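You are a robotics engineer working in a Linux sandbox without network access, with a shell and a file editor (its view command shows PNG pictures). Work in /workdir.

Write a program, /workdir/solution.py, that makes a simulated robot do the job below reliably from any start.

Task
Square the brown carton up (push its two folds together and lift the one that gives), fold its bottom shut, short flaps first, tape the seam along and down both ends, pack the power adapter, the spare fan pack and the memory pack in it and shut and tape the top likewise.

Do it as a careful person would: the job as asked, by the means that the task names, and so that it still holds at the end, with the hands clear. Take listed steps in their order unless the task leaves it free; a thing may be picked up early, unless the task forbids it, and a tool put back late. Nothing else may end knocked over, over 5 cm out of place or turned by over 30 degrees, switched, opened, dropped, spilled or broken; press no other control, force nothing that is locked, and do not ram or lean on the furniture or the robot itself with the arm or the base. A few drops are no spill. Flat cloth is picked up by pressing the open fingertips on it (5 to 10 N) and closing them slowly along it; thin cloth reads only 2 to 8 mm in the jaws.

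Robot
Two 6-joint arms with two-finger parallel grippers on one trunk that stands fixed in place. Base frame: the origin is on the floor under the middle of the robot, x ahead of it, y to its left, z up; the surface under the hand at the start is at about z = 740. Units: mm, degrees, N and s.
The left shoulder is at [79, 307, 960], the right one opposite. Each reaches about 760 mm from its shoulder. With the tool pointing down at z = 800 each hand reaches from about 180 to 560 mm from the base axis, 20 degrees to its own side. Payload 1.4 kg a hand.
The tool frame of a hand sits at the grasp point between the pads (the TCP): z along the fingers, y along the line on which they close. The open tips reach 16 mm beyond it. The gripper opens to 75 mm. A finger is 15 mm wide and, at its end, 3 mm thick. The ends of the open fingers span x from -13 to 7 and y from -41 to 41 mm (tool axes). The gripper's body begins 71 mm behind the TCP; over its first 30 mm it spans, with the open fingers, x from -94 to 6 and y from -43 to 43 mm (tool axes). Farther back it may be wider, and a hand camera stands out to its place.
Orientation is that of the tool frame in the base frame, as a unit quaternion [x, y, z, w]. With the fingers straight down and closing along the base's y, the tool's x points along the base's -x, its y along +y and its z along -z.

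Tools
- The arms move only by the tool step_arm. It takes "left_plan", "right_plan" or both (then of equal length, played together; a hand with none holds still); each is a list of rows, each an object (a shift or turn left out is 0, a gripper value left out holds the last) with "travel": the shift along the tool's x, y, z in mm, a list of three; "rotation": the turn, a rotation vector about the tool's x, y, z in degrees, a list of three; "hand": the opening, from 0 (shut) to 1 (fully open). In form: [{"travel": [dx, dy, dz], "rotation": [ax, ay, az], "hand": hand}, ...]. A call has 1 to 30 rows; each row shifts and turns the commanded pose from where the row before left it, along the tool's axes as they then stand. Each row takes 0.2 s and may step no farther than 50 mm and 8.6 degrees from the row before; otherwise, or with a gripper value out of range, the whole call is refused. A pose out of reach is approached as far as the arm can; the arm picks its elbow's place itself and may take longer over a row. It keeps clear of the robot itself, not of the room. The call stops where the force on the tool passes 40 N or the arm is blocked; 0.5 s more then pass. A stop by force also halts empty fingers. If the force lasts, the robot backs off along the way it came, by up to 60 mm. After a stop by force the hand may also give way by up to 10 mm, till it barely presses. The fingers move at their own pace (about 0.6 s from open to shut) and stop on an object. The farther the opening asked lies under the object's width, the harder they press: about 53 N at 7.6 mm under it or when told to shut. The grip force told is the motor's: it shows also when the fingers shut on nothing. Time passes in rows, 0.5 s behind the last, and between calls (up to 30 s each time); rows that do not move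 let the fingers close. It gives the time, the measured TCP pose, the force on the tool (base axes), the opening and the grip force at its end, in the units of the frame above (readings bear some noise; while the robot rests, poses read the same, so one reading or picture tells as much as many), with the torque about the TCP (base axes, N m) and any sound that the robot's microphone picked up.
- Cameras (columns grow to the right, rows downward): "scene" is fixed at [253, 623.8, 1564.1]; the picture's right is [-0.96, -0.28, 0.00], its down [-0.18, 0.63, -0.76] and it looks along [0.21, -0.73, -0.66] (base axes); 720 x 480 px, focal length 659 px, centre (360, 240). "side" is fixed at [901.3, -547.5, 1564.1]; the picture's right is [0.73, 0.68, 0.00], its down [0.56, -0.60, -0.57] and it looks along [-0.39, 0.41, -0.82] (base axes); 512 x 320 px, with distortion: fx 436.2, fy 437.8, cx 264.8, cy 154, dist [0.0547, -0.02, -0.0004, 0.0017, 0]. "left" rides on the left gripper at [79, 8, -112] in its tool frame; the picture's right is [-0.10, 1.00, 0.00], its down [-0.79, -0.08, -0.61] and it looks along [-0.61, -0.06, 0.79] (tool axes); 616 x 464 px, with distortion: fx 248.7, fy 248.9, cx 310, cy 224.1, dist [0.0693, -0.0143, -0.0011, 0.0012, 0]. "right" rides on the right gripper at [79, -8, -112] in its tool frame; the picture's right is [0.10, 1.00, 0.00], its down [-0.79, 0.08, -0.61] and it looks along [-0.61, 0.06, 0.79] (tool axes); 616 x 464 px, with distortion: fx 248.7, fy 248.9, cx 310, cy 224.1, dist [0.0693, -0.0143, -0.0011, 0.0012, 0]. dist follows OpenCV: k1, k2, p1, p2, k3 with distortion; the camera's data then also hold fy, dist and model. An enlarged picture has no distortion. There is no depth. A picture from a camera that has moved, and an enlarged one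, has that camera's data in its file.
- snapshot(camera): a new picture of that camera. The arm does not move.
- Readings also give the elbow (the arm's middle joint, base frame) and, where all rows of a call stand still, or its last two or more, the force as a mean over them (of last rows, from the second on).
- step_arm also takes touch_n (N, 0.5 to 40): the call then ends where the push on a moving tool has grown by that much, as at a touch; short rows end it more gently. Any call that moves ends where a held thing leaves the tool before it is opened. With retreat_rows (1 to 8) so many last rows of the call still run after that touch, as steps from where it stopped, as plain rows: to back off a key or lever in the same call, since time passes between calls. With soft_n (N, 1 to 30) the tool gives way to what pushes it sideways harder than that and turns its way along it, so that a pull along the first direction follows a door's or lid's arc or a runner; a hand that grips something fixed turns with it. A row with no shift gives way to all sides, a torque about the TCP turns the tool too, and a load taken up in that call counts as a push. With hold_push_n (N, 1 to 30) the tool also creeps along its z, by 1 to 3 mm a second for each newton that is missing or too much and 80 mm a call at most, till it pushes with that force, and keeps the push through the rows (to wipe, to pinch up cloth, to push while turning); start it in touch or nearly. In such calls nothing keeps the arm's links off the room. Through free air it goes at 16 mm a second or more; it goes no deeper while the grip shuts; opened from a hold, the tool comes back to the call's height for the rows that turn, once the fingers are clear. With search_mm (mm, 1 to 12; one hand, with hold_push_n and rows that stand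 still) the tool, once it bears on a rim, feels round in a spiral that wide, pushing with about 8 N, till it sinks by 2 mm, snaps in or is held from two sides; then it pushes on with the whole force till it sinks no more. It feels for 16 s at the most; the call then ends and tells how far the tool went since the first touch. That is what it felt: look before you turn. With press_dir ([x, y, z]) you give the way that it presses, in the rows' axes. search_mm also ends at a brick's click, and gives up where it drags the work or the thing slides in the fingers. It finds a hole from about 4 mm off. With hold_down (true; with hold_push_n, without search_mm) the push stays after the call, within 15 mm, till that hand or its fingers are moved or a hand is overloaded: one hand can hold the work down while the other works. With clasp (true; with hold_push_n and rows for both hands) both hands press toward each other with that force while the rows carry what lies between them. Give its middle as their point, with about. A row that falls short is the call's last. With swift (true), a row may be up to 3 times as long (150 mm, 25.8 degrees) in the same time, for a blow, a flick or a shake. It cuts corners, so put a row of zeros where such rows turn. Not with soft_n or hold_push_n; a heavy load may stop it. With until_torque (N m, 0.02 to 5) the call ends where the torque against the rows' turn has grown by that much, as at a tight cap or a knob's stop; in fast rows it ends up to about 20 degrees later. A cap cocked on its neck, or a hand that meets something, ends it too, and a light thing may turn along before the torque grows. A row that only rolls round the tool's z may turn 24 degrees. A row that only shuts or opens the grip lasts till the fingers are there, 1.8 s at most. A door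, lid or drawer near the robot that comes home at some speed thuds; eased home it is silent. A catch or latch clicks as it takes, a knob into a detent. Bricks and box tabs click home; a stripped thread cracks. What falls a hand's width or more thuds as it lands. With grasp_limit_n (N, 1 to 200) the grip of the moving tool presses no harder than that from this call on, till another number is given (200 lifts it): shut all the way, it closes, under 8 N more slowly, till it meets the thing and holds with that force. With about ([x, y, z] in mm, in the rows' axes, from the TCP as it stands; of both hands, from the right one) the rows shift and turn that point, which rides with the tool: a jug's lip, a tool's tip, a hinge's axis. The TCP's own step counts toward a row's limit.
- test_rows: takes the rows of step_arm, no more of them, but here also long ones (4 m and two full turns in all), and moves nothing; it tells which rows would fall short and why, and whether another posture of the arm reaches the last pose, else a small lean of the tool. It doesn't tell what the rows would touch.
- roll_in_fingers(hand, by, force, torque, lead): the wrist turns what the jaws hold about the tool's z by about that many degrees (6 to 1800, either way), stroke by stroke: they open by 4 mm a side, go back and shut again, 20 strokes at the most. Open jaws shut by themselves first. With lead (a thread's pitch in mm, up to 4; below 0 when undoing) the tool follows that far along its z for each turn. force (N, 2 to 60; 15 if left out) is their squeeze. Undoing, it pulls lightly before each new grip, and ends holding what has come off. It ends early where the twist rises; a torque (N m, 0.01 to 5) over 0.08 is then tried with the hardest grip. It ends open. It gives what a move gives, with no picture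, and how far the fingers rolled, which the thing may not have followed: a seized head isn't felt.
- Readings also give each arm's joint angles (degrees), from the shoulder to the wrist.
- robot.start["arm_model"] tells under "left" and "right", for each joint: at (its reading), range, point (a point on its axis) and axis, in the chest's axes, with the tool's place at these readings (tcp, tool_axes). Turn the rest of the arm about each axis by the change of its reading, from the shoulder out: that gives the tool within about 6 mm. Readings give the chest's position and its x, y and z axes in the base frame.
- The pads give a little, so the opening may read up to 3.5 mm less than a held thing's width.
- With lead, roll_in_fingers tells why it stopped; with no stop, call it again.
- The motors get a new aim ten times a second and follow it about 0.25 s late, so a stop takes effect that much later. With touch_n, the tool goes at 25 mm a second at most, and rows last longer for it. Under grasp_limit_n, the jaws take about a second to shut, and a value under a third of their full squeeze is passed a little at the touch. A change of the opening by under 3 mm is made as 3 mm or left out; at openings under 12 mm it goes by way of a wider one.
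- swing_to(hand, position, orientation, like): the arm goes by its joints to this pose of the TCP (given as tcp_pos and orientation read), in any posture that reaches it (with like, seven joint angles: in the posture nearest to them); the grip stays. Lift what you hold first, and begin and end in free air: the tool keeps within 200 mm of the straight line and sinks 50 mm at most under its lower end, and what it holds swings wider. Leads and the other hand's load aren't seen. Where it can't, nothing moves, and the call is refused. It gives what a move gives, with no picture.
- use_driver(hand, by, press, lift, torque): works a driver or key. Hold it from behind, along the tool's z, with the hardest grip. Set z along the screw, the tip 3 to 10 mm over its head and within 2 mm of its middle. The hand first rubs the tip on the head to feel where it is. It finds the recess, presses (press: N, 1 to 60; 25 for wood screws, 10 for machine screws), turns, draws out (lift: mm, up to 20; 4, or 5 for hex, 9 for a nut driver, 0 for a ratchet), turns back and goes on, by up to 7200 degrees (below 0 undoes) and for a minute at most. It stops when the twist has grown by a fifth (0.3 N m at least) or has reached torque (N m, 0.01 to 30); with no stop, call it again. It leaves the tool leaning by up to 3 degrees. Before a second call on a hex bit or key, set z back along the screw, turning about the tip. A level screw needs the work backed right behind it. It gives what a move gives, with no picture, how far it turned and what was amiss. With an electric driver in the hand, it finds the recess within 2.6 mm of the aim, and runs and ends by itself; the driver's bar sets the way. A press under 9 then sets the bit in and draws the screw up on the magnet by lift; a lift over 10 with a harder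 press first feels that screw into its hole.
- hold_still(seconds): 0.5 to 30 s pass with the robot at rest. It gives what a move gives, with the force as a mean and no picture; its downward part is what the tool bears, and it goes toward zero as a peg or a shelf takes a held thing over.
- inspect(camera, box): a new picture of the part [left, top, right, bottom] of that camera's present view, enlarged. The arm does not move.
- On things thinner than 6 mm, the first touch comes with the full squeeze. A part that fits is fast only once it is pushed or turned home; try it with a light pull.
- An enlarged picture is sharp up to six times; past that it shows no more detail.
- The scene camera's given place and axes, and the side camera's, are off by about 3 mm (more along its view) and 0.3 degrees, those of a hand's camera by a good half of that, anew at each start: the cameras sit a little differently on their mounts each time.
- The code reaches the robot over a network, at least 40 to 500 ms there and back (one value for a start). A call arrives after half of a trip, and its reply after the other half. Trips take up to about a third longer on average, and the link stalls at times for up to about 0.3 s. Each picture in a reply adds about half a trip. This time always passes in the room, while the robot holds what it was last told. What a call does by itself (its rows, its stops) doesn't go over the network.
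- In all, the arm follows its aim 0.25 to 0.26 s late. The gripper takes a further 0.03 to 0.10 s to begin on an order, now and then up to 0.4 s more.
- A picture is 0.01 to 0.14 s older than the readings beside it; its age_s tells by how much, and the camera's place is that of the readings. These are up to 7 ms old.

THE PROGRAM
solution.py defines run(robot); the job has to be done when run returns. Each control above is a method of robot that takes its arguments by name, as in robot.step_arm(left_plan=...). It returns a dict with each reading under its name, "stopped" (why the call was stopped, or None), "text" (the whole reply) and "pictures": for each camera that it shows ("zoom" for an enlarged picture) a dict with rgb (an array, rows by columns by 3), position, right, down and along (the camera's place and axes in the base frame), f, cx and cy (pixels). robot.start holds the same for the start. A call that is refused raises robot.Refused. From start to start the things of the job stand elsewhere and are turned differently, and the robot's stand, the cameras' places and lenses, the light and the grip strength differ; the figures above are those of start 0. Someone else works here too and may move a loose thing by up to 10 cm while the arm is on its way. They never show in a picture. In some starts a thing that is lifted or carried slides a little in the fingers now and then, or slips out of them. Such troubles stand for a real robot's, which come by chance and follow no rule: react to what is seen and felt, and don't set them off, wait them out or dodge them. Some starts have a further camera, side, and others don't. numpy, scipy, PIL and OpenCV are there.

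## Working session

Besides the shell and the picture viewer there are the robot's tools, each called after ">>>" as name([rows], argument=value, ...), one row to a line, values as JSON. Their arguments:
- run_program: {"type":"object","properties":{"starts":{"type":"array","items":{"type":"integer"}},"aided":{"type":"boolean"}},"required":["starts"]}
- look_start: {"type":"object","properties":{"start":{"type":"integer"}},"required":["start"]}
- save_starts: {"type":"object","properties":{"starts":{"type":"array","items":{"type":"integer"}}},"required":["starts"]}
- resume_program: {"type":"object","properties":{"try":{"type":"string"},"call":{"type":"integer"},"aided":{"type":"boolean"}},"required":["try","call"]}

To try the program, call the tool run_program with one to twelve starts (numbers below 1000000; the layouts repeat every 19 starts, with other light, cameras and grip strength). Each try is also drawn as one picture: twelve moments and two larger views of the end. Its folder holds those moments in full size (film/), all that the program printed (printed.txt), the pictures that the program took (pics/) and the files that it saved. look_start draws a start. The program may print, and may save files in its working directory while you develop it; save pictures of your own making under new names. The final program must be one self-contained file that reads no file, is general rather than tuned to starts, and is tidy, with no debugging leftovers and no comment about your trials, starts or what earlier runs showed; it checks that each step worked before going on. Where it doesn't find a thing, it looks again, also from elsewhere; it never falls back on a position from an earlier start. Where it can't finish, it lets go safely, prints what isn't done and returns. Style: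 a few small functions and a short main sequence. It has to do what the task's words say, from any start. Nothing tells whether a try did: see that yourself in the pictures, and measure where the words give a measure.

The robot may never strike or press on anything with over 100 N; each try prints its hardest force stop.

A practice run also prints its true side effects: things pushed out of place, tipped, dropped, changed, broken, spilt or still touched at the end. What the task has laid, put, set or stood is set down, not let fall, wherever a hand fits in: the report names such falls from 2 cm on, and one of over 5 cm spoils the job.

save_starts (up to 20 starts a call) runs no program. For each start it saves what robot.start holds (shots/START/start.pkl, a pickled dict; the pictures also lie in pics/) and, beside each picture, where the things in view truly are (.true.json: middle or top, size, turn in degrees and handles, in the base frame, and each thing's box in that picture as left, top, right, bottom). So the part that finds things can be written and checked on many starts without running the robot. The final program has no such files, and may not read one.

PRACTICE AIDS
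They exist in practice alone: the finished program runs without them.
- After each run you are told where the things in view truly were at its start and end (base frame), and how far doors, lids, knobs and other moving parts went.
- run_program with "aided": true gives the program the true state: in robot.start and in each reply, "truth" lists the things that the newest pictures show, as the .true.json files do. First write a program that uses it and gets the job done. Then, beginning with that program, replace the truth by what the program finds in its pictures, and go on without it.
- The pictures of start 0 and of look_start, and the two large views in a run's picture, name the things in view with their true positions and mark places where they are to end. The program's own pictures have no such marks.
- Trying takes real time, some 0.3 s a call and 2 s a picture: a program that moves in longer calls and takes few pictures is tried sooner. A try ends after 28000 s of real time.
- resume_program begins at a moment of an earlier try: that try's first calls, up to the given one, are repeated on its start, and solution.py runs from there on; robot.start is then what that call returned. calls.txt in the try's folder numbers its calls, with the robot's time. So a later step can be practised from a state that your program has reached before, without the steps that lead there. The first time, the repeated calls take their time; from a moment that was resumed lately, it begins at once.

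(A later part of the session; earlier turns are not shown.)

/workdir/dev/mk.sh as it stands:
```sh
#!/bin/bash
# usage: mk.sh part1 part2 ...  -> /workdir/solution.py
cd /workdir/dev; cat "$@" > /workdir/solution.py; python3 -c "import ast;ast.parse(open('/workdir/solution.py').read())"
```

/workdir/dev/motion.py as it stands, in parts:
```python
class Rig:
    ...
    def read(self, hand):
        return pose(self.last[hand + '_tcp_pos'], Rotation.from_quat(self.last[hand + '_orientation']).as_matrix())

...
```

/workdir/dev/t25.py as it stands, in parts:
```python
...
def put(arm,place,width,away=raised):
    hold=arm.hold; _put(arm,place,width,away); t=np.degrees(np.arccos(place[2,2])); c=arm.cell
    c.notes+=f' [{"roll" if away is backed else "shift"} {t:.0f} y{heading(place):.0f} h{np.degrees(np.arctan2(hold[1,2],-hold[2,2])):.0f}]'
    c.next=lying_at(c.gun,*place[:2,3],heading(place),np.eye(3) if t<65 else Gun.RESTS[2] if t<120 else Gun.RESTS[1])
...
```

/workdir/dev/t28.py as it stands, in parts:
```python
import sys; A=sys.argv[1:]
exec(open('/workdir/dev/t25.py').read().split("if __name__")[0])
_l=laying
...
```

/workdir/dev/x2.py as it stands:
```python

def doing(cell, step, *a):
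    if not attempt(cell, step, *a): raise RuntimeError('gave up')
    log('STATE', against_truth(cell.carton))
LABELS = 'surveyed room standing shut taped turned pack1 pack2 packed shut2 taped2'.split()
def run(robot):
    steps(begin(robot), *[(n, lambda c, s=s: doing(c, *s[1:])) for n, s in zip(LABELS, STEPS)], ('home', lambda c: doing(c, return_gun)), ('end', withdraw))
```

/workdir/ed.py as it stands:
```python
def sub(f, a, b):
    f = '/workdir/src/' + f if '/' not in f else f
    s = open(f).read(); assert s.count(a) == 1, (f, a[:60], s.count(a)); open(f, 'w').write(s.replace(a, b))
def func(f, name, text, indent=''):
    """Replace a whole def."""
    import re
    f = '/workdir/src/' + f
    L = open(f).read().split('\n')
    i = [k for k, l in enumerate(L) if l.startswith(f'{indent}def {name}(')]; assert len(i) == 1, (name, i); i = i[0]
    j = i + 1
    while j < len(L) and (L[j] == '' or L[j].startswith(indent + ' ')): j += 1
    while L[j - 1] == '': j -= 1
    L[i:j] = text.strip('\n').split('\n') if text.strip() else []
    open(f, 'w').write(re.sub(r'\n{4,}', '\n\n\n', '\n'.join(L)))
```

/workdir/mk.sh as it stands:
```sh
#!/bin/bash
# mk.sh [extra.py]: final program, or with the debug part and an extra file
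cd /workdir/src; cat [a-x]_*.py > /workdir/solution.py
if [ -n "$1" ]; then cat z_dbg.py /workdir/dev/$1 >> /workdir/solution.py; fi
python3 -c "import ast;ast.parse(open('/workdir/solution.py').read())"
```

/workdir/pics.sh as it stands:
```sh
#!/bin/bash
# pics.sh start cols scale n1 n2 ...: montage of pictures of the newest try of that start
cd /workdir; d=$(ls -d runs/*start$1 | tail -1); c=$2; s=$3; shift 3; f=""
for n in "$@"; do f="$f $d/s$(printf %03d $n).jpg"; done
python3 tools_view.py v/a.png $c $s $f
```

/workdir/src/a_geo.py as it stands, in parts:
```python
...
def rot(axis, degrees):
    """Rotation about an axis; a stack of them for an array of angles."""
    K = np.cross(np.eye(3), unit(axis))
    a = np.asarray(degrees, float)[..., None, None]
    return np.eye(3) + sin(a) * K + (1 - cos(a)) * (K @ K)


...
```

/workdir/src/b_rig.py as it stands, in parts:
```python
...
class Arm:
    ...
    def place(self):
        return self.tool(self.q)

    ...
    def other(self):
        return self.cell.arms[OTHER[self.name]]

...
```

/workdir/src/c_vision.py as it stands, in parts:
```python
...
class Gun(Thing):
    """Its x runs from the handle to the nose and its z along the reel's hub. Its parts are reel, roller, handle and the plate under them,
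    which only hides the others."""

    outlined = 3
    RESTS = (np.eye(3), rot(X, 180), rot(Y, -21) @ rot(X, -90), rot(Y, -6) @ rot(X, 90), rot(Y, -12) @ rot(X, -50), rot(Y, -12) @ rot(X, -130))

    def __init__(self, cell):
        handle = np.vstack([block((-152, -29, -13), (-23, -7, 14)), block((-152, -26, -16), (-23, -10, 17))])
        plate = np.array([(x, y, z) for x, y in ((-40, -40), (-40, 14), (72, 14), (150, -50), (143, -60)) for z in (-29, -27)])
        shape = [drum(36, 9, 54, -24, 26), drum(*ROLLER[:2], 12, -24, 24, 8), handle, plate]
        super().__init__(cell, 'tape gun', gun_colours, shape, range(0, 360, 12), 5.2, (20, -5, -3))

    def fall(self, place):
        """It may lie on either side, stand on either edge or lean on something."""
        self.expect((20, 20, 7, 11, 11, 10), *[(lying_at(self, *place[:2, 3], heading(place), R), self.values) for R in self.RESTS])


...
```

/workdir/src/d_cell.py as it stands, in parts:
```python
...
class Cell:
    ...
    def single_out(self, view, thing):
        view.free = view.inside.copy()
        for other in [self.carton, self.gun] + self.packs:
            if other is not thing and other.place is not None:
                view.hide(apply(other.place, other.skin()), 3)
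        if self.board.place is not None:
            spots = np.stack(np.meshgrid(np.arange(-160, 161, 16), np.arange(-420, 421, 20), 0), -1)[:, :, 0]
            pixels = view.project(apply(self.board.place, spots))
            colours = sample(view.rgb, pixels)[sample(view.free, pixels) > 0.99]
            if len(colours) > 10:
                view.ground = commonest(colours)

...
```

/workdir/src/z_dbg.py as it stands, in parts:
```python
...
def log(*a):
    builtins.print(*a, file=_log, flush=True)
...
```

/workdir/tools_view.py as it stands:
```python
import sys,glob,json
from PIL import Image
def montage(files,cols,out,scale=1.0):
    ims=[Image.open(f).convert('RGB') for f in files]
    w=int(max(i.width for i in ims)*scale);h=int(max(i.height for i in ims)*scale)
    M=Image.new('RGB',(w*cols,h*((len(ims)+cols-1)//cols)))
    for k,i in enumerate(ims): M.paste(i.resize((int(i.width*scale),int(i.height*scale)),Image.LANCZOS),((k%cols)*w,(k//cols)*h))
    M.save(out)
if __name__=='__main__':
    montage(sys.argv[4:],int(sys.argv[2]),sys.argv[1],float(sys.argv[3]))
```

View /workdir/v/a.png

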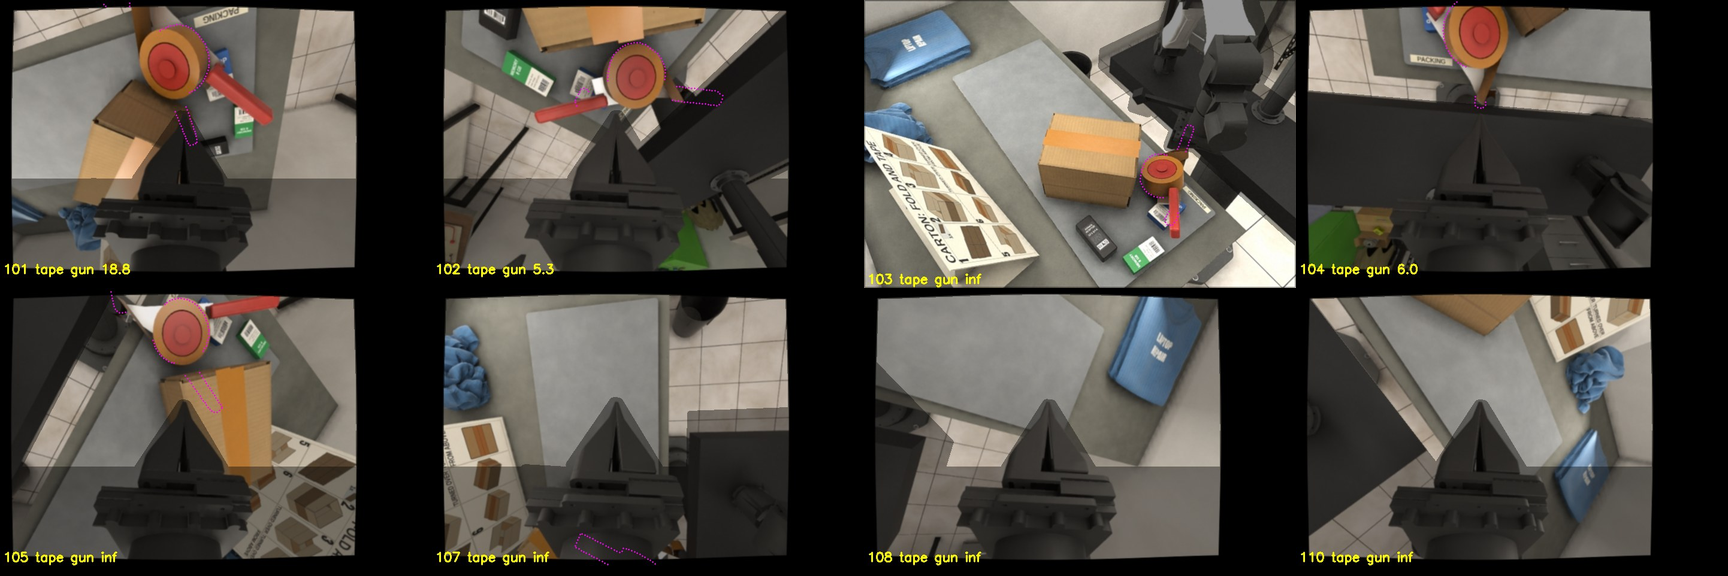

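```bash
cd /workdir && python3 - <<'EOF'
exec(open('/workdir/ed.py').read())
sub('d_cell.py',"""        for other in [self.carton, self.gun] + self.packs:
            if other is not thing and other.place is not None:""","""        for other in [self.carton] if thing is self.gun else [self.carton, self.gun] + self.packs:
            if other is not thing and other.place is not None:""")
sub('/workdir/dev/t25.py','np.arccos(place[2,2])','np.arccos(min(place[2,2],1))')
EOF
./mk.sh x3a.py; python3 dev/t24.py 084_start44 101 106 2>&1 | cut -c1-170
python3 - <<'EOF'
exec(open('/workdir/ed.py').read())
sub('c_vision.py',"""    RESTS = (np.eye(3), rot(X, 180), rot(Y, -21) @ rot(X, -90), rot(Y, -6) @ rot(X, 90), rot(Y, -12) @ rot(X, -50), rot(Y, -12) @ rot(X, -130))""",
"""    RESTS = [rot(Y, pitch) @ rot(X, roll) for pitch, roll in ((0, 0), (0, 180), (-21, -90), (-6, 90), (-12, -50), (-12, -130), (18, 0), (18, 180))]""")
EOF
python3 dev/t24.py 084_start44 101 106 2>&1 | cut -c1-170
```

```text
t44/s101 right [(np.float64(0.6), 71, 23), (np.float64(0.57), 65, 24), (np.float64(0.49), 72, 72), (np.float64(0.47), 77, 81)] inf err -2,-6,-19 0.8 tilt 23/21 h -3,-6,-1
t44/s102 right [(np.float64(0.82), 99, 40), (np.float64(0.82), 100, 40), (np.float64(0.71), 102, 4), (np.float64(0.7), 101, 4)] 5.9 err -4,1,0 7.4 tilt 41/21 h -7,9,-22 g
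t44/s103 scene [(np.float64(0.7), 56, 14), (np.float64(0.67), 58, 4), (np.float64(0.66), 57, 4), (np.float64(0.66), 35, 172)] 7.2 err -4,2,-24 4.4 tilt 5/21 h -7,9,-53 g1
t44/s104 right [(np.float64(0.95), 36, 178), (np.float64(0.71), 53, 9), (np.float64(0.72), 42, 176), (np.float64(0.7), 38, 10)] 7.6 err 12,-49,-27 27.3 tilt 178/21 h 41,-
t44/s105 right [(np.float64(0.76), 86, 29), (np.float64(0.66), 91, 4), (np.float64(0.66), 91, 4), (np.float64(0.66), 91, 4)] 3.4 err -2,-4,0 6.1 tilt 30/21 h -5,4,-29 g0 
t44/s106 scene [(np.float64(0.66), 56, 14), (np.float64(0.63), 59, 5), (np.float64(0.62), 58, 5), (np.float64(0.68), 40, 172)] 6.8 err -4,1,-24 5.0 tilt 5/21 h -8,10,-55 
t44/s101 right [(np.float64(0.76), 87, 13), (np.float64(0.75), 87, 13), (np.float64(0.65), 79, 23), (np.float64(0.66), 73, 159)] 2.9 err -6,-2,19 -0.8 tilt 14/21 h -3,0,7
t44/s102 right [(np.float64(0.84), 124, 15), (np.float64(0.82), 121, 15), (np.float64(0.81), 119, 15), (np.float64(0.82), 99, 40)] 1.9 err 3,0,7 2.4 tilt 16/21 h 1,4,-2 g
t44/s103 scene [(np.float64(0.74), 60, 21), (np.float64(0.72), 58, 21), (np.float64(0.72), 57, 21), (np.float64(0.72), 57, 21)] 5.6 err 14,6,20 -0.9 tilt 22/21 h 14,5,24 
t44/s104 right [(np.float64(0.95), 36, 178), (np.float64(0.71), 53, 9), (np.float64(0.72), 42, 176), (np.float64(0.69), 42, 160)] 7.6 err 12,-49,-27 27.3 tilt 178/21 h 41
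t44/s105 right [(np.float64(0.85), 101, 18), (np.float64(0.84), 99, 18), (np.float64(0.8), 105, 29), (np.float64(0.79), 100, 27)] 2.3 err -1,-7,10 0.0 tilt 18/21 h -1,-6,
t44/s106 scene [(np.float64(0.7), 59, 21), (np.float64(0.7), 58, 21), (np.float64(0.69), 59, 21), (np.float64(0.66), 56, 14)] 5.6 err 14,7,20 -0.9 tilt 22/21 h 14,5,24 g0
```

```bash
cd /workdir && sed 's/@DROPS@/[19.5, 23.5, 16.5, 26.5]/' dev/x3.py > dev/x3a.py; ./mk.sh x3a.py; cat > rr.sh <<'EOF'
#!/bin/bash
L=$(ls -d runs/*start* | tail -1)/log.txt; grep -E "DROP|TROUBLE|RIGHT|PLAN|LAID|STATE|Error" $L | grep -v "PRINT\|PLAN grip 0,18" | cut -c1-100 | sed 's/tape gun //' | uniq | head -${1:-40}; ./pics.sh ${2:-44} 4 0.6 $(grep -A1 ^DROP $L | grep -o "shot[0-9]*" | cut -c5-)
EOF
chmod +x rr.sh
```

```text
(no output)
```

>>> resume_program(try="081_start44", call=185, aided=true)

```text
start 44: the program ran to its end; ended at 2015 s after 596 calls; force stops 0; side effects: none; picture: runs/085_start44/film.png
truly, at the start (base frame, mm): brown carton middle [380.0, -255.0, 750.0], turned -90.0 degrees; power adapter middle [502.0, -68.0, 763.0], turned -87.0 degrees; brown carton inside top [340.0, -255.0, 826.0], turned -90.0 degrees; spare fan pack middle [301.0, -81.0, 761.0], turned 83.0 degrees; memory pack middle [468.0, 81.0, 758.0], turned -47.0 degrees; brown carton back bottom flap middle [296.0, -405.0, 759.0], turned to 0.0 degrees (shut 90.0, open 0.0); brown carton back wall middle [380.0, -405.0, 759.0], turned to 178.0 degrees (shut 90.0, open 0.0); brown carton front bottom flap middle [296.0, -255.0, 750.0], turned to 0.0 degrees (shut 90.0, open 0.0); grey work board middle [410.0, -330.0, 744.0], turned -90.0 degrees; brown carton left bottom flap middle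 [300.0, -220.0, 756.0], turned to 0.0 degrees (shut 90.0, open 0.0); brown carton back top flap middle [464.0, -405.0, 759.0], turned to 0.0 degrees (shut 90.0, open 0.0); brown carton left wall middle [380.0, -220.0, 756.0], turned to 2.0 degrees (shut 90.0, open 0.0); brown carton front top flap middle [464.0, -255.0, 750.0], turned to 0.0 degrees (shut 90.0, open 0.0); brown carton left top flap middle [460.0, -220.0, 756.0], turned to 0.0 degrees (shut 90.0, open 0.0); red tape gun middle [406.0, -638.0, 777.0], turned 6.0 degrees; carton leaflet middle [731.0, -260.0, 873.0], turned -96.0 degrees
truly, at the end (base frame, mm): brown carton middle [370.0, -211.0, 869.0], turned -46.0 degrees; power adapter middle [530.0, -17.0, 763.0], turned -177.0 degrees; brown carton inside top [426.0, -158.0, 909.0], turned -46.0 degrees; spare fan pack middle [337.0, 27.0, 761.0], turned 98.0 degrees; memory pack middle [462.0, 81.0, 758.0], turned -92.0 degrees; brown carton front bottom flap middle [398.0, -185.0, 915.0], turned to 90.3 degrees (shut 90.0, open 0.0); brown carton right bottom flap middle [478.0, -212.0, 911.0], turned to 90.0 degrees (shut 90.0, open 0.0); grey work board middle [410.0, -330.0, 744.0], turned -90.0 degrees; brown carton front top flap middle [371.0, -210.0, 786.0], turned to 1.3 degrees (shut 90.0, open 0.0); brown carton right wall middle [504.0, -240.0, 869.0], turned to 89.2 degrees (shut 90.0, open 0.0); brown carton left bottom flap middle [375.0, -105.0, 907.0], turned to 95.8 degrees (shut 90.0, open 0.0); brown carton back bottom flap middle [455.0, -133.0, 915.0], turned to 90.3 degrees (shut 90.0, open 0.0); brown carton right top flap middle [503.0, -240.0, 790.0], turned to -0.0 degrees (shut 90.0, open 0.0); brown carton left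 wall middle [349.0, -78.0, 869.0], turned to 89.2 degrees (shut 90.0, open 0.0); brown carton back wall middle [483.0, -106.0, 869.0], turned to 90.8 degrees (shut 90.0, open 0.0); brown carton left top flap middle [350.0, -78.0, 790.0], turned to 1.4 degrees (shut 90.0, open 0.0)
truly, parts that move: brown carton back bottom flap turns from 90 (shut) to 0 (open) degrees: 0 at the start, 0 to 90.3 on the way, 90.3 at the end; brown carton back wall turns from 90 (shut) to 0 (open) degrees: 178 at the start, 90.7 to 178 on the way, 90.8 at the end; brown carton front bottom flap turns from 90 (shut) to 0 (open) degrees: 0 at the start, 0 to 90.3 on the way, 90.3 at the end; brown carton left bottom flap turns from 90 (shut) to 0 (open) degrees: 0 at the start, 0 to 95.8 on the way, 95.8 at the end; brown carton back top flap turns from 90 (shut) to 0 (open) degrees: 0 at the start, 0 to 0.7 on the way, 0.4 at the end; brown carton left wall turns from 90 (shut) to 0 (open) degrees: 2 at the start, 2 to 89.3 on the way, 89.2 at the end; brown carton front top flap turns from 90 (shut) to 0 (open) degrees: 0 at the start, 0 to 1.6 on the way, 1.3 at the end; brown carton left top flap turns from 90 (shut) to 0 (open) degrees: 0 at the start, 0 to 1.4 on the way, 1.4 at the end
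Trouble: the tape gun slipped out of the right hand.
Trouble: the tape gun is not found.
Trouble: the tape gun is not found.
Trouble: the tape gun is not found.
Trouble: the tape gun is not found.
Trouble: the tape gun is not found.
Trouble: the tape gun is not found.
Trouble: the tape gun is not found.
Trouble: the tape gun is not found.
Trouble: the tape gun is not found.
Trouble: the tape gun is not found.
Trouble: the tape gun is not found.
Trouble: the tape gun is not found.
Trouble: the tape gun is not found.
```

```bash
cd /workdir && ./rr.sh
```

```text
PLAN grip 0,25,-1
DROP 271,30,1086 0.0
TROUBLE the slipped out of the right hand < lose_hold send roll lay_tape
TROUBLE the is not found < find return_gun take_gun tape doing steps
    if not attempt(cell, step, *a, **k): raise RuntimeError('gave up')
RuntimeError: gave up
```

View /workdir/v/a.png

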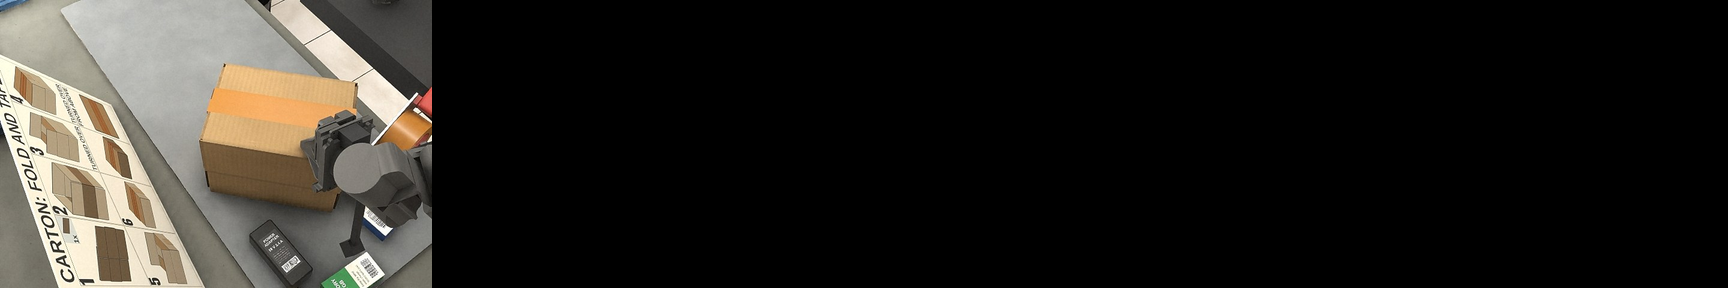

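```bash
cd /workdir && L=runs/085_start44/log.txt; grep -A22 ^DROP $L | grep "see" | cut -c1-110 | sed 's/tape gun //' | head -14; ./pics.sh 44 4 0.6 13 14 15 16 17 18 19 20
```

```text
see12 left carton 0.88/98 d3.9 err 0,-3,-1,-1 T 1,96,90,90,90 E 1,90,90,91,88
see13 right carton 0.91/121 d2.9 err 1,1,0,0 T 1,96,90,90,90 E 1,90,90,92,89
see14 left carton 0.91/100 d2.5 err 0,-2,-1,-1 T 1,96,90,90,90 E 1,90,90,91,89
see15 left carton 0.87/105 d2.6 err 0,-3,0,-1 T 1,96,90,90,90 E 1,90,90,91,90
see16 left carton NO
see17 left carton NO
see18 scene carton 0.95/136 d2.3 err 1,1,0,0 T 1,96,90,90,90 E 1,90,90,91,89
see19 left carton 0.83/58 d2.3 err 1,1,0,0 T 1,96,90,90,90 E 1,90,90,91,90
see20 right NO
see21 right NO
see22 scene NO
see23 right NO
```

View /workdir/v/a.png

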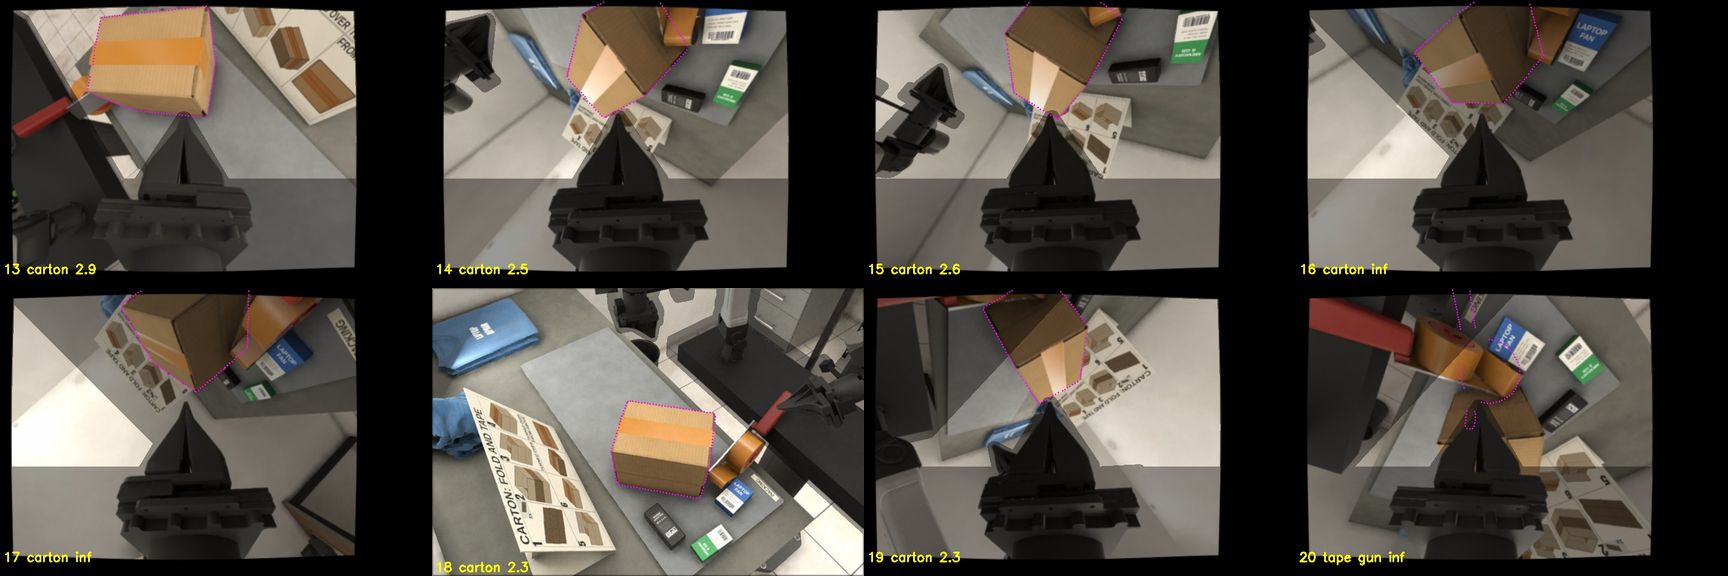

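```bash
cd /workdir && python3 - <<'EOF'
exec(open('/workdir/ed.py').read())
sub('c_vision.py',"""    RESTS = [rot(Y, pitch) @ rot(X, roll) for pitch, roll in ((0, 0), (0, 180), (-21, -90), (-6, 90), (-12, -50), (-12, -130), (18, 0), (18, 180))]""",
"""    RESTS = [rot(Y, pitch) @ rot(X, roll) for pitch, roll in ((0, 0), (0, 180), (-21, -90), (-6, 90), (50, -90),
                                                              (-12, -50), (-12, -130), (18, 0), (18, 180))]""")
EOF
./mk.sh x3a.py; python3 dev/t24.py 085_start44 20 25 2>&1 | sed 's/np.float64//g' | cut -c1-170
```

```text
t44/s020 right [((0.66), 38, 98), ((0.5), 34, 85), ((0.46), 34, 94), ((0.47), 31, 96)] 7.9 err 87,24,11 -14.0 tilt 98/90 h 112,44,34 g0 2s
t44/s021 right [((0.53), 58, 90), ((0.52), 52, 90), ((0.46), 57, 152), ((0.41), 43, 160)] inf err 97,5,11 5.7 tilt 90/90 h 133,7,41 g8 3s
t44/s022 scene [((0.78), 32, 77), ((0.76), 32, 77), ((0.67), 30, 77), ((0.62), 30, 100)] 9.0 err 114,25,10 19.6 tilt 78/90 h 228,63,37 g0 3s
t44/s023 right [((0.8), 64, 95), ((0.75), 64, 94), ((0.7), 49, 85), ((0.51), 53, 87)] 8.6 err 110,18,12 -8.0 tilt 96/90 h 142,32,40 g0 3s
t44/s024 right [((0.07), 2, 90), (0.0, 0, 0), (0.0, 0, 180), ((0.0), 0, 90)] inf err 87,28,11 34.6 tilt 90/90 h 134,72,40 g8 2s
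t44/s025 scene [((0.77), 34, 77), ((0.78), 32, 77), ((0.56), 41, 91), ((0.54), 41, 91)] 8.3 err 113,24,10 20.2 tilt 78/90 h 225,63,38 g0 3s
```

```bash
cd /workdir && python3 - <<'EOF'
exec(open('/workdir/ed.py').read())
sub('c_vision.py',"""((0, 0), (0, 180), (-21, -90), (-6, 90), (50, -90),
                                                              (-12, -50), (-12, -130), (18, 0), (18, 180))]""",
"""((0, 0), (0, 180), (-21, -90), (-6, 90), (-12, -50), (-12, -130), (18, 0), (18, 180))]""")
EOF
./mk.sh x2.py
```

```text
(no output)
```

>>> run_program(starts=[8,13,40,47,45,41], aided=true)

```text
start 8: the program ran to its end; ended at 1241 s after 520 calls; force stops 0; side effects: none; picture: runs/086_start8/film.png
truly, at the start (base frame, mm): power adapter middle [502.0, -68.0, 763.0], turned -87.0 degrees; brown carton inside top [340.0, -255.0, 826.0], turned -90.0 degrees; spare fan pack middle [357.0, -94.0, 761.0], turned 87.0 degrees; memory pack middle [350.0, 10.0, 758.0], turned 171.0 degrees; brown carton front bottom flap middle [296.0, -255.0, 750.0], turned to 0.0 degrees (shut 90.0, open 0.0); brown carton left bottom flap middle [300.0, -220.0, 756.0], turned to 0.0 degrees (shut 90.0, open 0.0); brown carton back bottom flap middle [296.0, -405.0, 759.0], turned to 0.0 degrees (shut 90.0, open 0.0); brown carton left wall middle [380.0, -220.0, 756.0], turned to 2.0 degrees (shut 90.0, open 0.0); brown carton right bottom flap middle [300.0, -440.0, 752.0], turned to -0.0 degrees (shut 90.0, open 0.0); brown carton back wall middle [380.0, -405.0, 759.0], turned to 178.0 degrees (shut 90.0, open 0.0); grey work board middle [410.0, -330.0, 744.0], turned -90.0 degrees; brown carton right wall middle [380.0, -440.0, 752.0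], turned to 2.0 degrees (shut 90.0, open 0.0); brown carton left top flap middle [460.0, -220.0, 756.0], turned to 0.0 degrees (shut 90.0, open 0.0); brown carton front top flap middle [464.0, -255.0, 750.0], turned to 0.0 degrees (shut 90.0, open 0.0); brown carton back top flap middle [464.0, -405.0, 759.0], turned to 0.0 degrees (shut 90.0, open 0.0); brown carton right top flap middle [460.0, -440.0, 752.0], turned to -0.0 degrees (shut 90.0, open 0.0)
truly, at the end (base frame, mm): brown carton middle [479.0, -106.0, 795.0], turned -47.0 degrees; power adapter middle [422.0, -221.0, 770.0], turned 43.0 degrees; brown carton inside top [422.0, -158.0, 756.0], turned -47.0 degrees; spare fan pack middle [487.0, -180.0, 768.0], turned 44.0 degrees; memory pack middle [474.0, -183.0, 791.0], turned -137.0 degrees; brown carton back top flap middle [394.0, -185.0, 841.0], turned to 90.3 degrees (shut 90.0, open 0.0); brown carton back wall middle [366.0, -211.0, 795.0], turned to 90.3 degrees (shut 90.0, open 0.0); grey work board middle [411.0, -331.0, 744.0], turned -90.0 degrees; brown carton right top flap middle [473.0, -212.0, 837.0], turned to 90.0 degrees (shut 90.0, open 0.0); brown carton right wall middle [499.0, -240.0, 795.0], turned to 89.7 degrees (shut 90.0, open 0.0); brown carton back bottom flap middle [394.0, -185.0, 750.0], turned to 90.0 degrees (shut 90.0, open 0.0); brown carton left top flap middle [373.0, -104.0, 835.0], turned to 93.3 degrees (shut 90.0, open 0.0); brown carton front top flap middle [451.0, -132.0, 841.0], turned to 90.3 degrees (shut 90.0, open 0.0); red tape gun middle [411.0, -646.0, 777.0], turned 6.0 degrees; brown carton right bottom flap middle [473.0, -212.0, 753.0], turned to 89.7 degrees (shut 90.0, open 0.0); brown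 carton left wall middle [347.0, -76.0, 795.0], turned to 89.7 degrees (shut 90.0, open 0.0)
truly, parts that move: brown carton front bottom flap turns from 90 (shut) to 0 (open) degrees: 0 at the start, -2.2 to 90.5 on the way, 90 at the end; brown carton left bottom flap turns from 90 (shut) to 0 (open) degrees: 0 at the start, 0 to 170.4 on the way, 90.2 at the end; brown carton back bottom flap turns from 90 (shut) to 0 (open) degrees: 0 at the start, -13.7 to 90.3 on the way, 90 at the end; brown carton left wall turns from 90 (shut) to 0 (open) degrees: 2 at the start, 2 to 135 on the way, 89.7 at the end; brown carton right bottom flap turns from 90 (shut) to 0 (open) degrees: -0 at the start, -0 to 98.3 on the way, 89.7 at the end; brown carton back wall turns from 90 (shut) to 0 (open) degrees: 178 at the start, 45 to 178 on the way, 90.3 at the end; brown carton right wall turns from 90 (shut) to 0 (open) degrees: 2 at the start, 2 to 135 on the way, 89.7 at the end; brown carton left top flap turns from 90 (shut) to 0 (open) degrees: 0 at the start, 0 to 170.3 on the way, 93.3 at the end
Trouble: the tape gun slipped out of the right hand.
Trouble: the memory pack slipped out of the left hand.

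start 13: the program ran to its end; ended at 1165 s after 544 calls; force stops 0; side effects: none; picture: runs/086_start13/film.png
truly, at the start (base frame, mm): brown carton middle [468.0, -108.0, 750.0], turned -90.0 degrees; power adapter middle [545.0, 80.0, 763.0], turned 82.0 degrees; brown carton inside top [428.0, -108.0, 826.0], turned -90.0 degrees; spare fan pack middle [398.0, 91.0, 761.0], turned -164.0 degrees; memory pack middle [461.0, 189.0, 758.0], turned 108.0 degrees; brown carton front bottom flap middle [384.0, -108.0, 750.0], turned to 0.0 degrees (shut 90.0, open 0.0); brown carton left bottom flap middle [388.0, -73.0, 756.0], turned to 0.0 degrees (shut 90.0, open 0.0); brown carton back bottom flap middle [383.0, -258.0, 759.0], turned to 0.0 degrees (shut 90.0, open 0.0); brown carton left wall middle [468.0, -73.0, 756.0], turned to 2.0 degrees (shut 90.0, open 0.0); brown carton right bottom flap middle [387.0, -293.0, 752.0], turned to -0.0 degrees (shut 90.0, open 0.0); brown carton back wall middle [467.0, -258.0, 759.0], turned to 178.0 degrees (shut 90.0, open 0.0); grey work board middle [497.0, -183.0, 744.0], turned -90.0 degrees; brown carton right wall middle [467.0, -293.0, 752.0], turned to 2.0 degrees (shut 90.0, open 0.0); brown carton left top flap middle [548.0, -73.0, 756.0], turned to 0.0 degrees (shut 90.0, open 0.0); brown carton front top flap middle [551.0, -108.0, 750.0], turned to 0.0 degrees (shut 90.0, open 0.0); brown carton back top flap middle [551.0, -258.0, 759.0], turned to 0.0 degrees (shut 90.0, open 0.0)
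truly, at the end (base frame, mm): brown carton middle [487.0, -68.0, 795.0], turned -47.0 degrees; power adapter middle [436.0, -181.0, 770.0], turned 44.0 degrees; brown carton inside top [431.0, -121.0, 756.0], turned -47.0 degrees; spare fan pack middle [497.0, -150.0, 768.0], turned -136.0 degrees; memory pack middle [488.0, -149.0, 791.0], turned 42.0 degrees; brown carton back wall middle [376.0, -174.0, 795.0], turned to 90.3 degrees (shut 90.0, open 0.0); brown carton back top flap middle [404.0, -148.0, 841.0], turned to 90.2 degrees (shut 90.0, open 0.0); red tape gun middle [489.0, -496.0, 777.0], turned 5.0 degrees; brown carton right top flap middle [482.0, -175.0, 837.0], turned to 90.0 degrees (shut 90.0, open 0.0); brown carton right wall middle [508.0, -203.0, 795.0], turned to 89.7 degrees (shut 90.0, open 0.0); brown carton back bottom flap middle [404.0, -148.0, 750.0], turned to 90.0 degrees (shut 90.0, open 0.0); brown carton left top flap middle [381.0, -67.0, 835.0], turned to 92.8 degrees (shut 90.0, open 0.0); brown carton front top flap middle [459.0, -94.0, 841.0], turned to 90.3 degrees (shut 90.0, open 0.0); grey work board middle [498.0, -184.0, 744.0], turned -90.0 degrees; brown carton left wall middle [355.0, -40.0, 795.0], turned to 89.7 degrees (shut 90.0, open 0.0); brown carton left bottom flap middle [381.0, -67.0, 753.0], turned to 89.7 degrees (shut 90.0, open 0.0)
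truly, parts that move: brown carton front bottom flap turns from 90 (shut) to 0 (open) degrees: 0 at the start, -2.2 to 90.4 on the way, 90 at the end; brown carton left bottom flap turns from 90 (shut) to 0 (open) degrees: 0 at the start, 0 to 172 on the way, 89.7 at the end; brown carton back bottom flap turns from 90 (shut) to 0 (open) degrees: 0 at the start, -12.3 to 90.3 on the way, 90 at the end; brown carton left wall turns from 90 (shut) to 0 (open) degrees: 2 at the start, 2 to 135 on the way, 89.7 at the end; brown carton right bottom flap turns from 90 (shut) to 0 (open) degrees: -0 at the start, -0 to 100.1 on the way, 89.7 at the end; brown carton back wall turns from 90 (shut) to 0 (open) degrees: 178 at the start, 45 to 178 on the way, 90.3 at the end; brown carton right wall turns from 90 (shut) to 0 (open) degrees: 2 at the start, 2 to 135 on the way, 89.7 at the end; brown carton left top flap turns from 90 (shut) to 0 (open) degrees: 0 at the start, 0 to 171.1 on the way, 92.8 at the end
Trouble: the tape gun slipped out of the right hand.

start 40: the program ran to its end; ended at 1135 s after 479 calls; force stops 0; side effects: none; picture: runs/086_start40/film.png
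truly, at the start (base frame, mm): brown carton middle [330.0, -55.0, 750.0], turned -90.0 degrees; power adapter middle [452.0, 132.0, 763.0], turned -87.0 degrees; brown carton inside top [290.0, -55.0, 826.0], turned -90.0 degrees; spare fan pack middle [217.0, 118.0, 761.0], turned -120.0 degrees; memory pack middle [444.0, 279.0, 758.0], turned 72.0 degrees; brown carton front bottom flap middle [246.0, -55.0, 750.0], turned to 0.0 degrees (shut 90.0, open 0.0); brown carton left bottom flap middle [250.0, -20.0, 756.0], turned to 0.0 degrees (shut 90.0, open 0.0); brown carton left wall middle [330.0, -20.0, 756.0], turned to 2.0 degrees (shut 90.0, open 0.0); brown carton back bottom flap middle [246.0, -205.0, 759.0], turned to 0.0 degrees (shut 90.0, open 0.0); brown carton back wall middle [330.0, -205.0, 759.0], turned to 178.0 degrees (shut 90.0, open 0.0); grey work board middle [360.0, -130.0, 744.0], turned -90.0 degrees; brown carton right bottom flap middle [250.0, -240.0, 752.0], turned to -0.0 degrees (shut 90.0, open 0.0); brown carton left top flap middle [410.0, -20.0, 756.0], turned to 0.0 degrees (shut 90.0, open 0.0); brown carton front top flap middle [414.0, -55.0, 750.0], turned to 0.0 degrees (shut 90.0, open 0.0); brown carton right wall middle [330.0, -240.0, 752.0], turned to 2.0 degrees (shut 90.0, open 0.0); brown carton back top flap middle [414.0, -205.0, 759.0], turned to 0.0 degrees (shut 90.0, open 0.0)
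truly, at the end (base frame, mm): brown carton middle [473.0, -79.0, 795.0], turned -46.0 degrees; power adapter middle [422.0, -193.0, 770.0], turned -135.0 degrees; brown carton inside top [418.0, -132.0, 756.0], turned -46.0 degrees; spare fan pack middle [483.0, -151.0, 768.0], turned -137.0 degrees; memory pack middle [472.0, -155.0, 791.0], turned 43.0 degrees; red tape gun middle [351.0, -441.0, 777.0], turned 6.0 degrees; brown carton back wall middle [361.0, -184.0, 795.0], turned to 89.9 degrees (shut 90.0, open 0.0); brown carton back top flap middle [389.0, -158.0, 841.0], turned to 90.2 degrees (shut 90.0, open 0.0); brown carton right top flap middle [468.0, -185.0, 837.0], turned to 89.9 degrees (shut 90.0, open 0.0); brown carton right wall middle [494.0, -213.0, 795.0], turned to 90.1 degrees (shut 90.0, open 0.0); brown carton back bottom flap middle [389.0, -158.0, 750.0], turned to 90.0 degrees (shut 90.0, open 0.0); brown carton left top flap middle [366.0, -78.0, 836.0], turned to 91.6 degrees (shut 90.0, open 0.0); brown carton front top flap middle [446.0, -105.0, 841.0], turned to 90.3 degrees (shut 90.0, open 0.0); grey work board middle [361.0, -131.0, 744.0], turned -90.0 degrees; brown carton left wall middle [340.0, -50.0, 795.0], turned to 90.1 degrees (shut 90.0, open 0.0); brown carton left bottom flap middle [367.0, -78.0, 754.0], turned to 91.1 degrees (shut 90.0, open 0.0)
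truly, parts that move: brown carton front bottom flap turns from 90 (shut) to 0 (open) degrees: 0 at the start, -4.2 to 90.7 on the way, 90 at the end; brown carton left bottom flap turns from 90 (shut) to 0 (open) degrees: 0 at the start, 0 to 172 on the way, 91.1 at the end; brown carton left wall turns from 90 (shut) to 0 (open) degrees: 2 at the start, 2 to 135 on the way, 90.1 at the end; brown carton back bottom flap turns from 90 (shut) to 0 (open) degrees: 0 at the start, -14.1 to 90.3 on the way, 90 at the end; brown carton back wall turns from 90 (shut) to 0 (open) degrees: 178 at the start, 45 to 178 on the way, 89.9 at the end; brown carton right bottom flap turns from 90 (shut) to 0 (open) degrees: -0 at the start, -0 to 98.2 on the way, 89.7 at the end; brown carton left top flap turns from 90 (shut) to 0 (open) degrees: 0 at the start, -1 to 172 on the way, 91.6 at the end; brown carton front top flap turns from 90 (shut) to 0 (open) degrees: 0 at the start, -9.7 to 90.3 on the way, 90.3 at the end

start 47: the program ran to its end; ended at 232 s after 95 calls; force stops 0; side effects: none; picture: runs/086_start47/film.png
truly, at the start (base frame, mm): brown carton middle [526.0, -183.0, 750.0], turned -90.0 degrees; power adapter middle [690.0, -16.0, 763.0], turned -9.0 degrees; brown carton inside top [486.0, -183.0, 826.0], turned -90.0 degrees; spare fan pack middle [429.0, -16.0, 761.0], turned -115.0 degrees; memory pack middle [677.0, 125.0, 758.0], turned -95.0 degrees; brown carton front bottom flap middle [442.0, -183.0, 750.0], turned to 0.0 degrees (shut 90.0, open 0.0); brown carton left bottom flap middle [446.0, -148.0, 756.0], turned to 0.0 degrees (shut 90.0, open 0.0); brown carton back bottom flap middle [443.0, -333.0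, 759.0], turned to 0.0 degrees (shut 90.0, open 0.0); brown carton right bottom flap middle [447.0, -368.0, 752.0], turned to -0.0 degrees (shut 90.0, open 0.0); brown carton left wall middle [526.0, -148.0, 756.0], turned to 2.0 degrees (shut 90.0, open 0.0); brown carton back wall middle [526.0, -333.0, 759.0], turned to 178.0 degrees (shut 90.0, open 0.0); grey work board middle [556.0, -258.0, 744.0], turned -90.0 degrees; brown carton right wall middle [526.0, -368.0, 752.0], turned to 2.0 degrees (shut 90.0, open 0.0); brown carton front top flap middle [610.0, -183.0, 750.0], turned to 0.0 degrees (shut 90.0, open 0.0); brown carton left top flap middle [606.0, -148.0, 756.0], turned to 0.0 degrees (shut 90.0, open 0.0); brown carton back top flap middle [610.0, -333.0, 759.0], turned to 0.0 degrees (shut 90.0, open 0.0)
truly, at the end (base frame, mm): brown carton middle [526.0, -183.0, 750.0], turned -90.0 degrees; power adapter middle [689.0, -16.0, 763.0], turned -9.0 degrees; brown carton inside top [486.0, -183.0, 826.0], turned -90.0 degrees; spare fan pack middle [505.0, 124.0, 761.0], turned -116.0 degrees; memory pack middle [677.0, 125.0, 758.0], turned -95.0 degrees; brown carton back bottom flap middle [443.0, -333.0, 759.0], turned to 0.0 degrees (shut 90.0, open 0.0); brown carton right bottom flap middle [447.0, -368.0, 752.0], turned to -0.0 degrees (shut 90.0, open 0.0); brown carton right wall middle [526.0, -368.0, 752.0], turned to 2.0 degrees (shut 90.0, open 0.0); brown carton back wall middle [526.0, -333.0, 759.0], turned to 178.0 degrees (shut 90.0, open 0.0); brown carton front bottom flap middle [442.0, -183.0, 750.0], turned to 0.0 degrees (shut 90.0, open 0.0); brown carton left bottom flap middle [446.0, -148.0, 756.0], turned to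 0.0 degrees (shut 90.0, open 0.0); grey work board middle [556.0, -258.0, 744.0], turned -90.0 degrees; red tape gun middle [553.0, -567.0, 777.0], turned 6.0 degrees; brown carton right top flap middle [606.0, -368.0, 752.0], turned to -0.0 degrees (shut 90.0, open 0.0); brown carton back top flap middle [610.0, -333.0, 759.0], turned to 0.0 degrees (shut 90.0, open 0.0); brown carton left wall middle [526.0, -148.0, 756.0], turned to 2.0 degrees (shut 90.0, open 0.0)
truly, parts that move: brown carton front bottom flap turns from 90 (shut) to 0 (open) degrees: 0 at the start, 0 to 0 on the way, 0 at the end; brown carton left bottom flap turns from 90 (shut) to 0 (open) degrees: 0 at the start, 0 to 0 on the way, 0 at the end; brown carton back bottom flap turns from 90 (shut) to 0 (open) degrees: 0 at the start, 0 to 0 on the way, 0 at the end; brown carton right bottom flap turns from 90 (shut) to 0 (open) degrees: -0 at the start, -0 to -0 on the way, -0 at the end; brown carton left wall turns from 90 (shut) to 0 (open) degrees: 2 at the start, 2 to 2 on the way, 2 at the end; brown carton back wall turns from 90 (shut) to 0 (open) degrees: 178 at the start, 178 to 178 on the way, 178 at the end; brown carton right wall turns from 90 (shut) to 0 (open) degrees: 2 at the start, 2 to 2 on the way, 2 at the end; brown carton front top flap turns from 90 (shut) to 0 (open) degrees: 0 at the start, 0 to 0 on the way, 0 at the end
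Trouble: a move was stopped: stopped in row 30 (left hand): the arm was blocked (hand on something outside); the commanded pose is now the measured one.
Trouble: the power adapter lies where it cannot be gripped.
Trouble: a move was stopped: stopped in row 30 (left hand): the arm was blocked (hand on something outside); the commanded pose is now the measured one.
Trouble: the power adapter lies where it cannot be gripped.
Trouble: a move was stopped: stopped in row 30 (left hand): the arm was blocked (hand on something outside); the commanded pose is now the measured one.

start 45: the program ran to its end; ended at 1136 s after 511 calls; force stops 0; side effects: none; picture: runs/086_start45/film.png
truly, at the start (base frame, mm): brown carton middle [391.0, -60.0, 750.0], turned -105.0 degrees; power adapter middle [506.0, 168.0, 763.0], turned -148.0 degrees; brown carton inside top [352.0, -50.0, 826.0], turned -105.0 degrees; spare fan pack middle [297.0, 154.0, 761.0], turned 53.0 degrees; memory pack middle [388.0, 223.0, 758.0], turned -179.0 degrees; brown carton front bottom flap middle [310.0, -39.0, 750.0], turned to 0.0 degrees (shut 90.0, open 0.0); brown carton left bottom flap middle [322.0, -6.0, 756.0], turned to 0.0 degrees (shut 90.0, open 0.0); brown carton back bottom flap middle [271.0, -184.0, 759.0], turned to 0.0 degrees (shut 90.0, open 0.0); brown carton left wall middle [400.0, -26.0, 756.0], turned to 2.0 degrees (shut 90.0, open 0.0); brown carton right bottom flap middle [266.0, -219.0, 752.0], turned to -0.0 degrees (shut 90.0, open 0.0); brown carton back wall middle [352.0, -205.0, 759.0], turned to 178.0 degrees (shut 90.0, open 0.0); grey work board middle [402.0, -121.0, 744.0], turned -90.0 degrees; brown carton right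 wall middle [343.0, -239.0, 752.0], turned to 2.0 degrees (shut 90.0, open 0.0); brown carton left top flap middle [477.0, -47.0, 756.0], turned to 0.0 degrees (shut 90.0, open 0.0); brown carton front top flap middle [472.0, -82.0, 750.0], turned to 0.0 degrees (shut 90.0, open 0.0); brown carton back top flap middle [433.0, -227.0, 759.0], turned to 0.0 degrees (shut 90.0, open 0.0)
truly, at the end (base frame, mm): brown carton middle [489.0, -65.0, 795.0], turned -47.0 degrees; power adapter middle [435.0, -177.0, 770.0], turned -138.0 degrees; brown carton inside top [433.0, -117.0, 756.0], turned -47.0 degrees; spare fan pack middle [503.0, -140.0, 768.0], turned 44.0 degrees; memory pack middle [491.0, -140.0, 791.0], turned -135.0 degrees; red tape gun middle [398.0, -432.0, 777.0], turned 6.0 degrees; brown carton back wall middle [376.0, -170.0, 795.0], turned to 90.1 degrees (shut 90.0, open 0.0); brown carton back top flap middle [404.0, -144.0, 841.0], turned to 90.3 degrees (shut 90.0, open 0.0); brown carton right top flap middle [483.0, -171.0, 837.0], turned to 90.0 degrees (shut 90.0, open 0.0); brown carton right wall middle [509.0, -199.0, 795.0], turned to 89.9 degrees (shut 90.0, open 0.0); brown carton back bottom flap middle [404.0, -144.0, 750.0], turned to 90.0 degrees (shut 90.0, open 0.0); brown carton left top flap middle [382.0, -63.0, 837.0], turned to 90.9 degrees (shut 90.0, open 0.0); brown carton front top flap middle [461.0, -91.0, 841.0], turned to 90.3 degrees (shut 90.0, open 0.0); grey work board middle [402.0, -121.0, 744.0], turned -90.0 degrees; brown carton left wall middle [356.0, -36.0, 795.0], turned to 89.9 degrees (shut 90.0, open 0.0); brown carton left bottom flap middle [382.0, -63.0, 753.0], turned to 89.7 degrees (shut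 90.0, open 0.0)
truly, parts that move: brown carton front bottom flap turns from 90 (shut) to 0 (open) degrees: 0 at the start, -1.8 to 90.3 on the way, 90 at the end; brown carton left bottom flap turns from 90 (shut) to 0 (open) degrees: 0 at the start, 0 to 172 on the way, 89.7 at the end; brown carton back bottom flap turns from 90 (shut) to 0 (open) degrees: 0 at the start, -13.9 to 90.3 on the way, 90 at the end; brown carton left wall turns from 90 (shut) to 0 (open) degrees: 2 at the start, 2 to 135 on the way, 89.9 at the end; brown carton right bottom flap turns from 90 (shut) to 0 (open) degrees: -0 at the start, -0 to 97.6 on the way, 89.7 at the end; brown carton back wall turns from 90 (shut) to 0 (open) degrees: 178 at the start, 45 to 178 on the way, 90.1 at the end; brown carton right wall turns from 90 (shut) to 0 (open) degrees: 2 at the start, 2 to 135 on the way, 89.9 at the end; brown carton left top flap turns from 90 (shut) to 0 (open) degrees: 0 at the start, 0 to 172 on the way, 90.9 at the end
Trouble: the power adapter lies where it cannot be gripped.

start 41: the program ran to its end; ended at 1078 s after 512 calls; force stops 0; side effects: none; picture: runs/086_start41/film.png
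truly, at the start (base frame, mm): brown carton middle [475.0, -74.0, 750.0], turned -90.0 degrees; power adapter middle [617.0, 122.0, 763.0], turned -73.0 degrees; brown carton inside top [436.0, -75.0, 826.0], turned -90.0 degrees; spare fan pack middle [390.0, 85.0, 761.0], turned 96.0 degrees; memory pack middle [596.0, 264.0, 758.0], turned 158.0 degrees; brown carton front bottom flap middle [391.0, -75.0, 750.0], turned to 0.0 degrees (shut 90.0, open 0.0); brown carton back bottom flap middle [393.0, -225.0, 759.0], turned to 0.0 degrees (shut 90.0, open 0.0); brown carton left bottom flap middle [395.0, -40.0, 756.0], turned to 0.0 degrees (shut 90.0, open 0.0); brown carton right bottom flap middle [397.0, -260.0, 752.0], turned to -0.0 degrees (shut 90.0, open 0.0); brown carton back wall middle [476.0, -224.0, 759.0], turned to 178.0 degrees (shut 90.0, open 0.0); brown carton left wall middle [475.0, -39.0, 756.0], turned to 2.0 degrees (shut 90.0, open 0.0); grey work board middle [506.0, -149.0, 744.0], turned -90.0 degrees; brown carton right wall middle [477.0, -259.0, 752.0], turned to 2.0 degrees (shut 90.0, open 0.0); brown carton front top flap middle [559.0, -74.0, 750.0], turned to 0.0 degrees (shut 90.0, open 0.0); brown carton left top flap middle [555.0, -38.0, 756.0], turned to 0.0 degrees (shut 90.0, open 0.0); brown carton back top flap middle [560.0, -223.0, 759.0], turned to 0.0 degrees (shut 90.0, open 0.0)
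truly, at the end (base frame, mm): brown carton middle [491.0, -57.0, 795.0], turned -47.0 degrees; power adapter middle [432.0, -172.0, 770.0], turned -135.0 degrees; brown carton inside top [435.0, -109.0, 756.0], turned -47.0 degrees; memory pack middle [489.0, -135.0, 791.0], turned 44.0 degrees; brown carton back wall middle [378.0, -161.0, 795.0], turned to 90.3 degrees (shut 90.0, open 0.0); red tape gun middle [504.0, -463.0, 777.0], turned 6.0 degrees; brown carton back top flap middle [406.0, -135.0, 841.0], turned to 90.2 degrees (shut 90.0, open 0.0); brown carton right top flap middle [484.0, -163.0, 837.0], turned to 90.0 degrees (shut 90.0, open 0.0); brown carton right wall middle [510.0, -191.0, 795.0], turned to 89.7 degrees (shut 90.0, open 0.0); brown carton back bottom flap middle [406.0, -135.0, 750.0], turned to 90.0 degrees (shut 90.0, open 0.0); brown carton left top flap middle [385.0, -54.0, 834.0], turned to 94.6 degrees (shut 90.0, open 0.0); brown carton front top flap middle [463.0, -82.0, 841.0], turned to 90.3 degrees (shut 90.0, open 0.0); grey work board middle [507.0, -150.0, 744.0], turned -90.0 degrees; brown carton left wall middle [359.0, -27.0, 795.0], turned to 89.7 degrees (shut 90.0, open 0.0); brown carton left bottom flap middle [385.0, -54.0, 758.0], turned to 95.9 degrees (shut 90.0, open 0.0); brown carton front bottom flap middle [463.0, -82.0, 750.0], turned to 90.0 degrees (shut 90.0, open 0.0)
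truly, parts that move: brown carton front bottom flap turns from 90 (shut) to 0 (open) degrees: 0 at the start, -3.3 to 90.9 on the way, 90 at the end; brown carton back bottom flap turns from 90 (shut) to 0 (open) degrees: 0 at the start, -15.6 to 90.3 on the way, 90 at the end; brown carton left bottom flap turns from 90 (shut) to 0 (open) degrees: 0 at the start, 0 to 170.8 on the way, 95.9 at the end; brown carton right bottom flap turns from 90 (shut) to 0 (open) degrees: -0 at the start, -0 to 100.5 on the way, 89.7 at the end; brown carton back wall turns from 90 (shut) to 0 (open) degrees: 178 at the start, 45 to 178 on the way, 90.3 at the end; brown carton left wall turns from 90 (shut) to 0 (open) degrees: 2 at the start, 2 to 135 on the way, 89.7 at the end; brown carton right wall turns from 90 (shut) to 0 (open) degrees: 2 at the start, 2 to 135 on the way, 89.7 at the end; brown carton front top flap turns from 90 (shut) to 0 (open) degrees: 0 at the start, -9.4 to 90.3 on the way, 90.3 at the end
```

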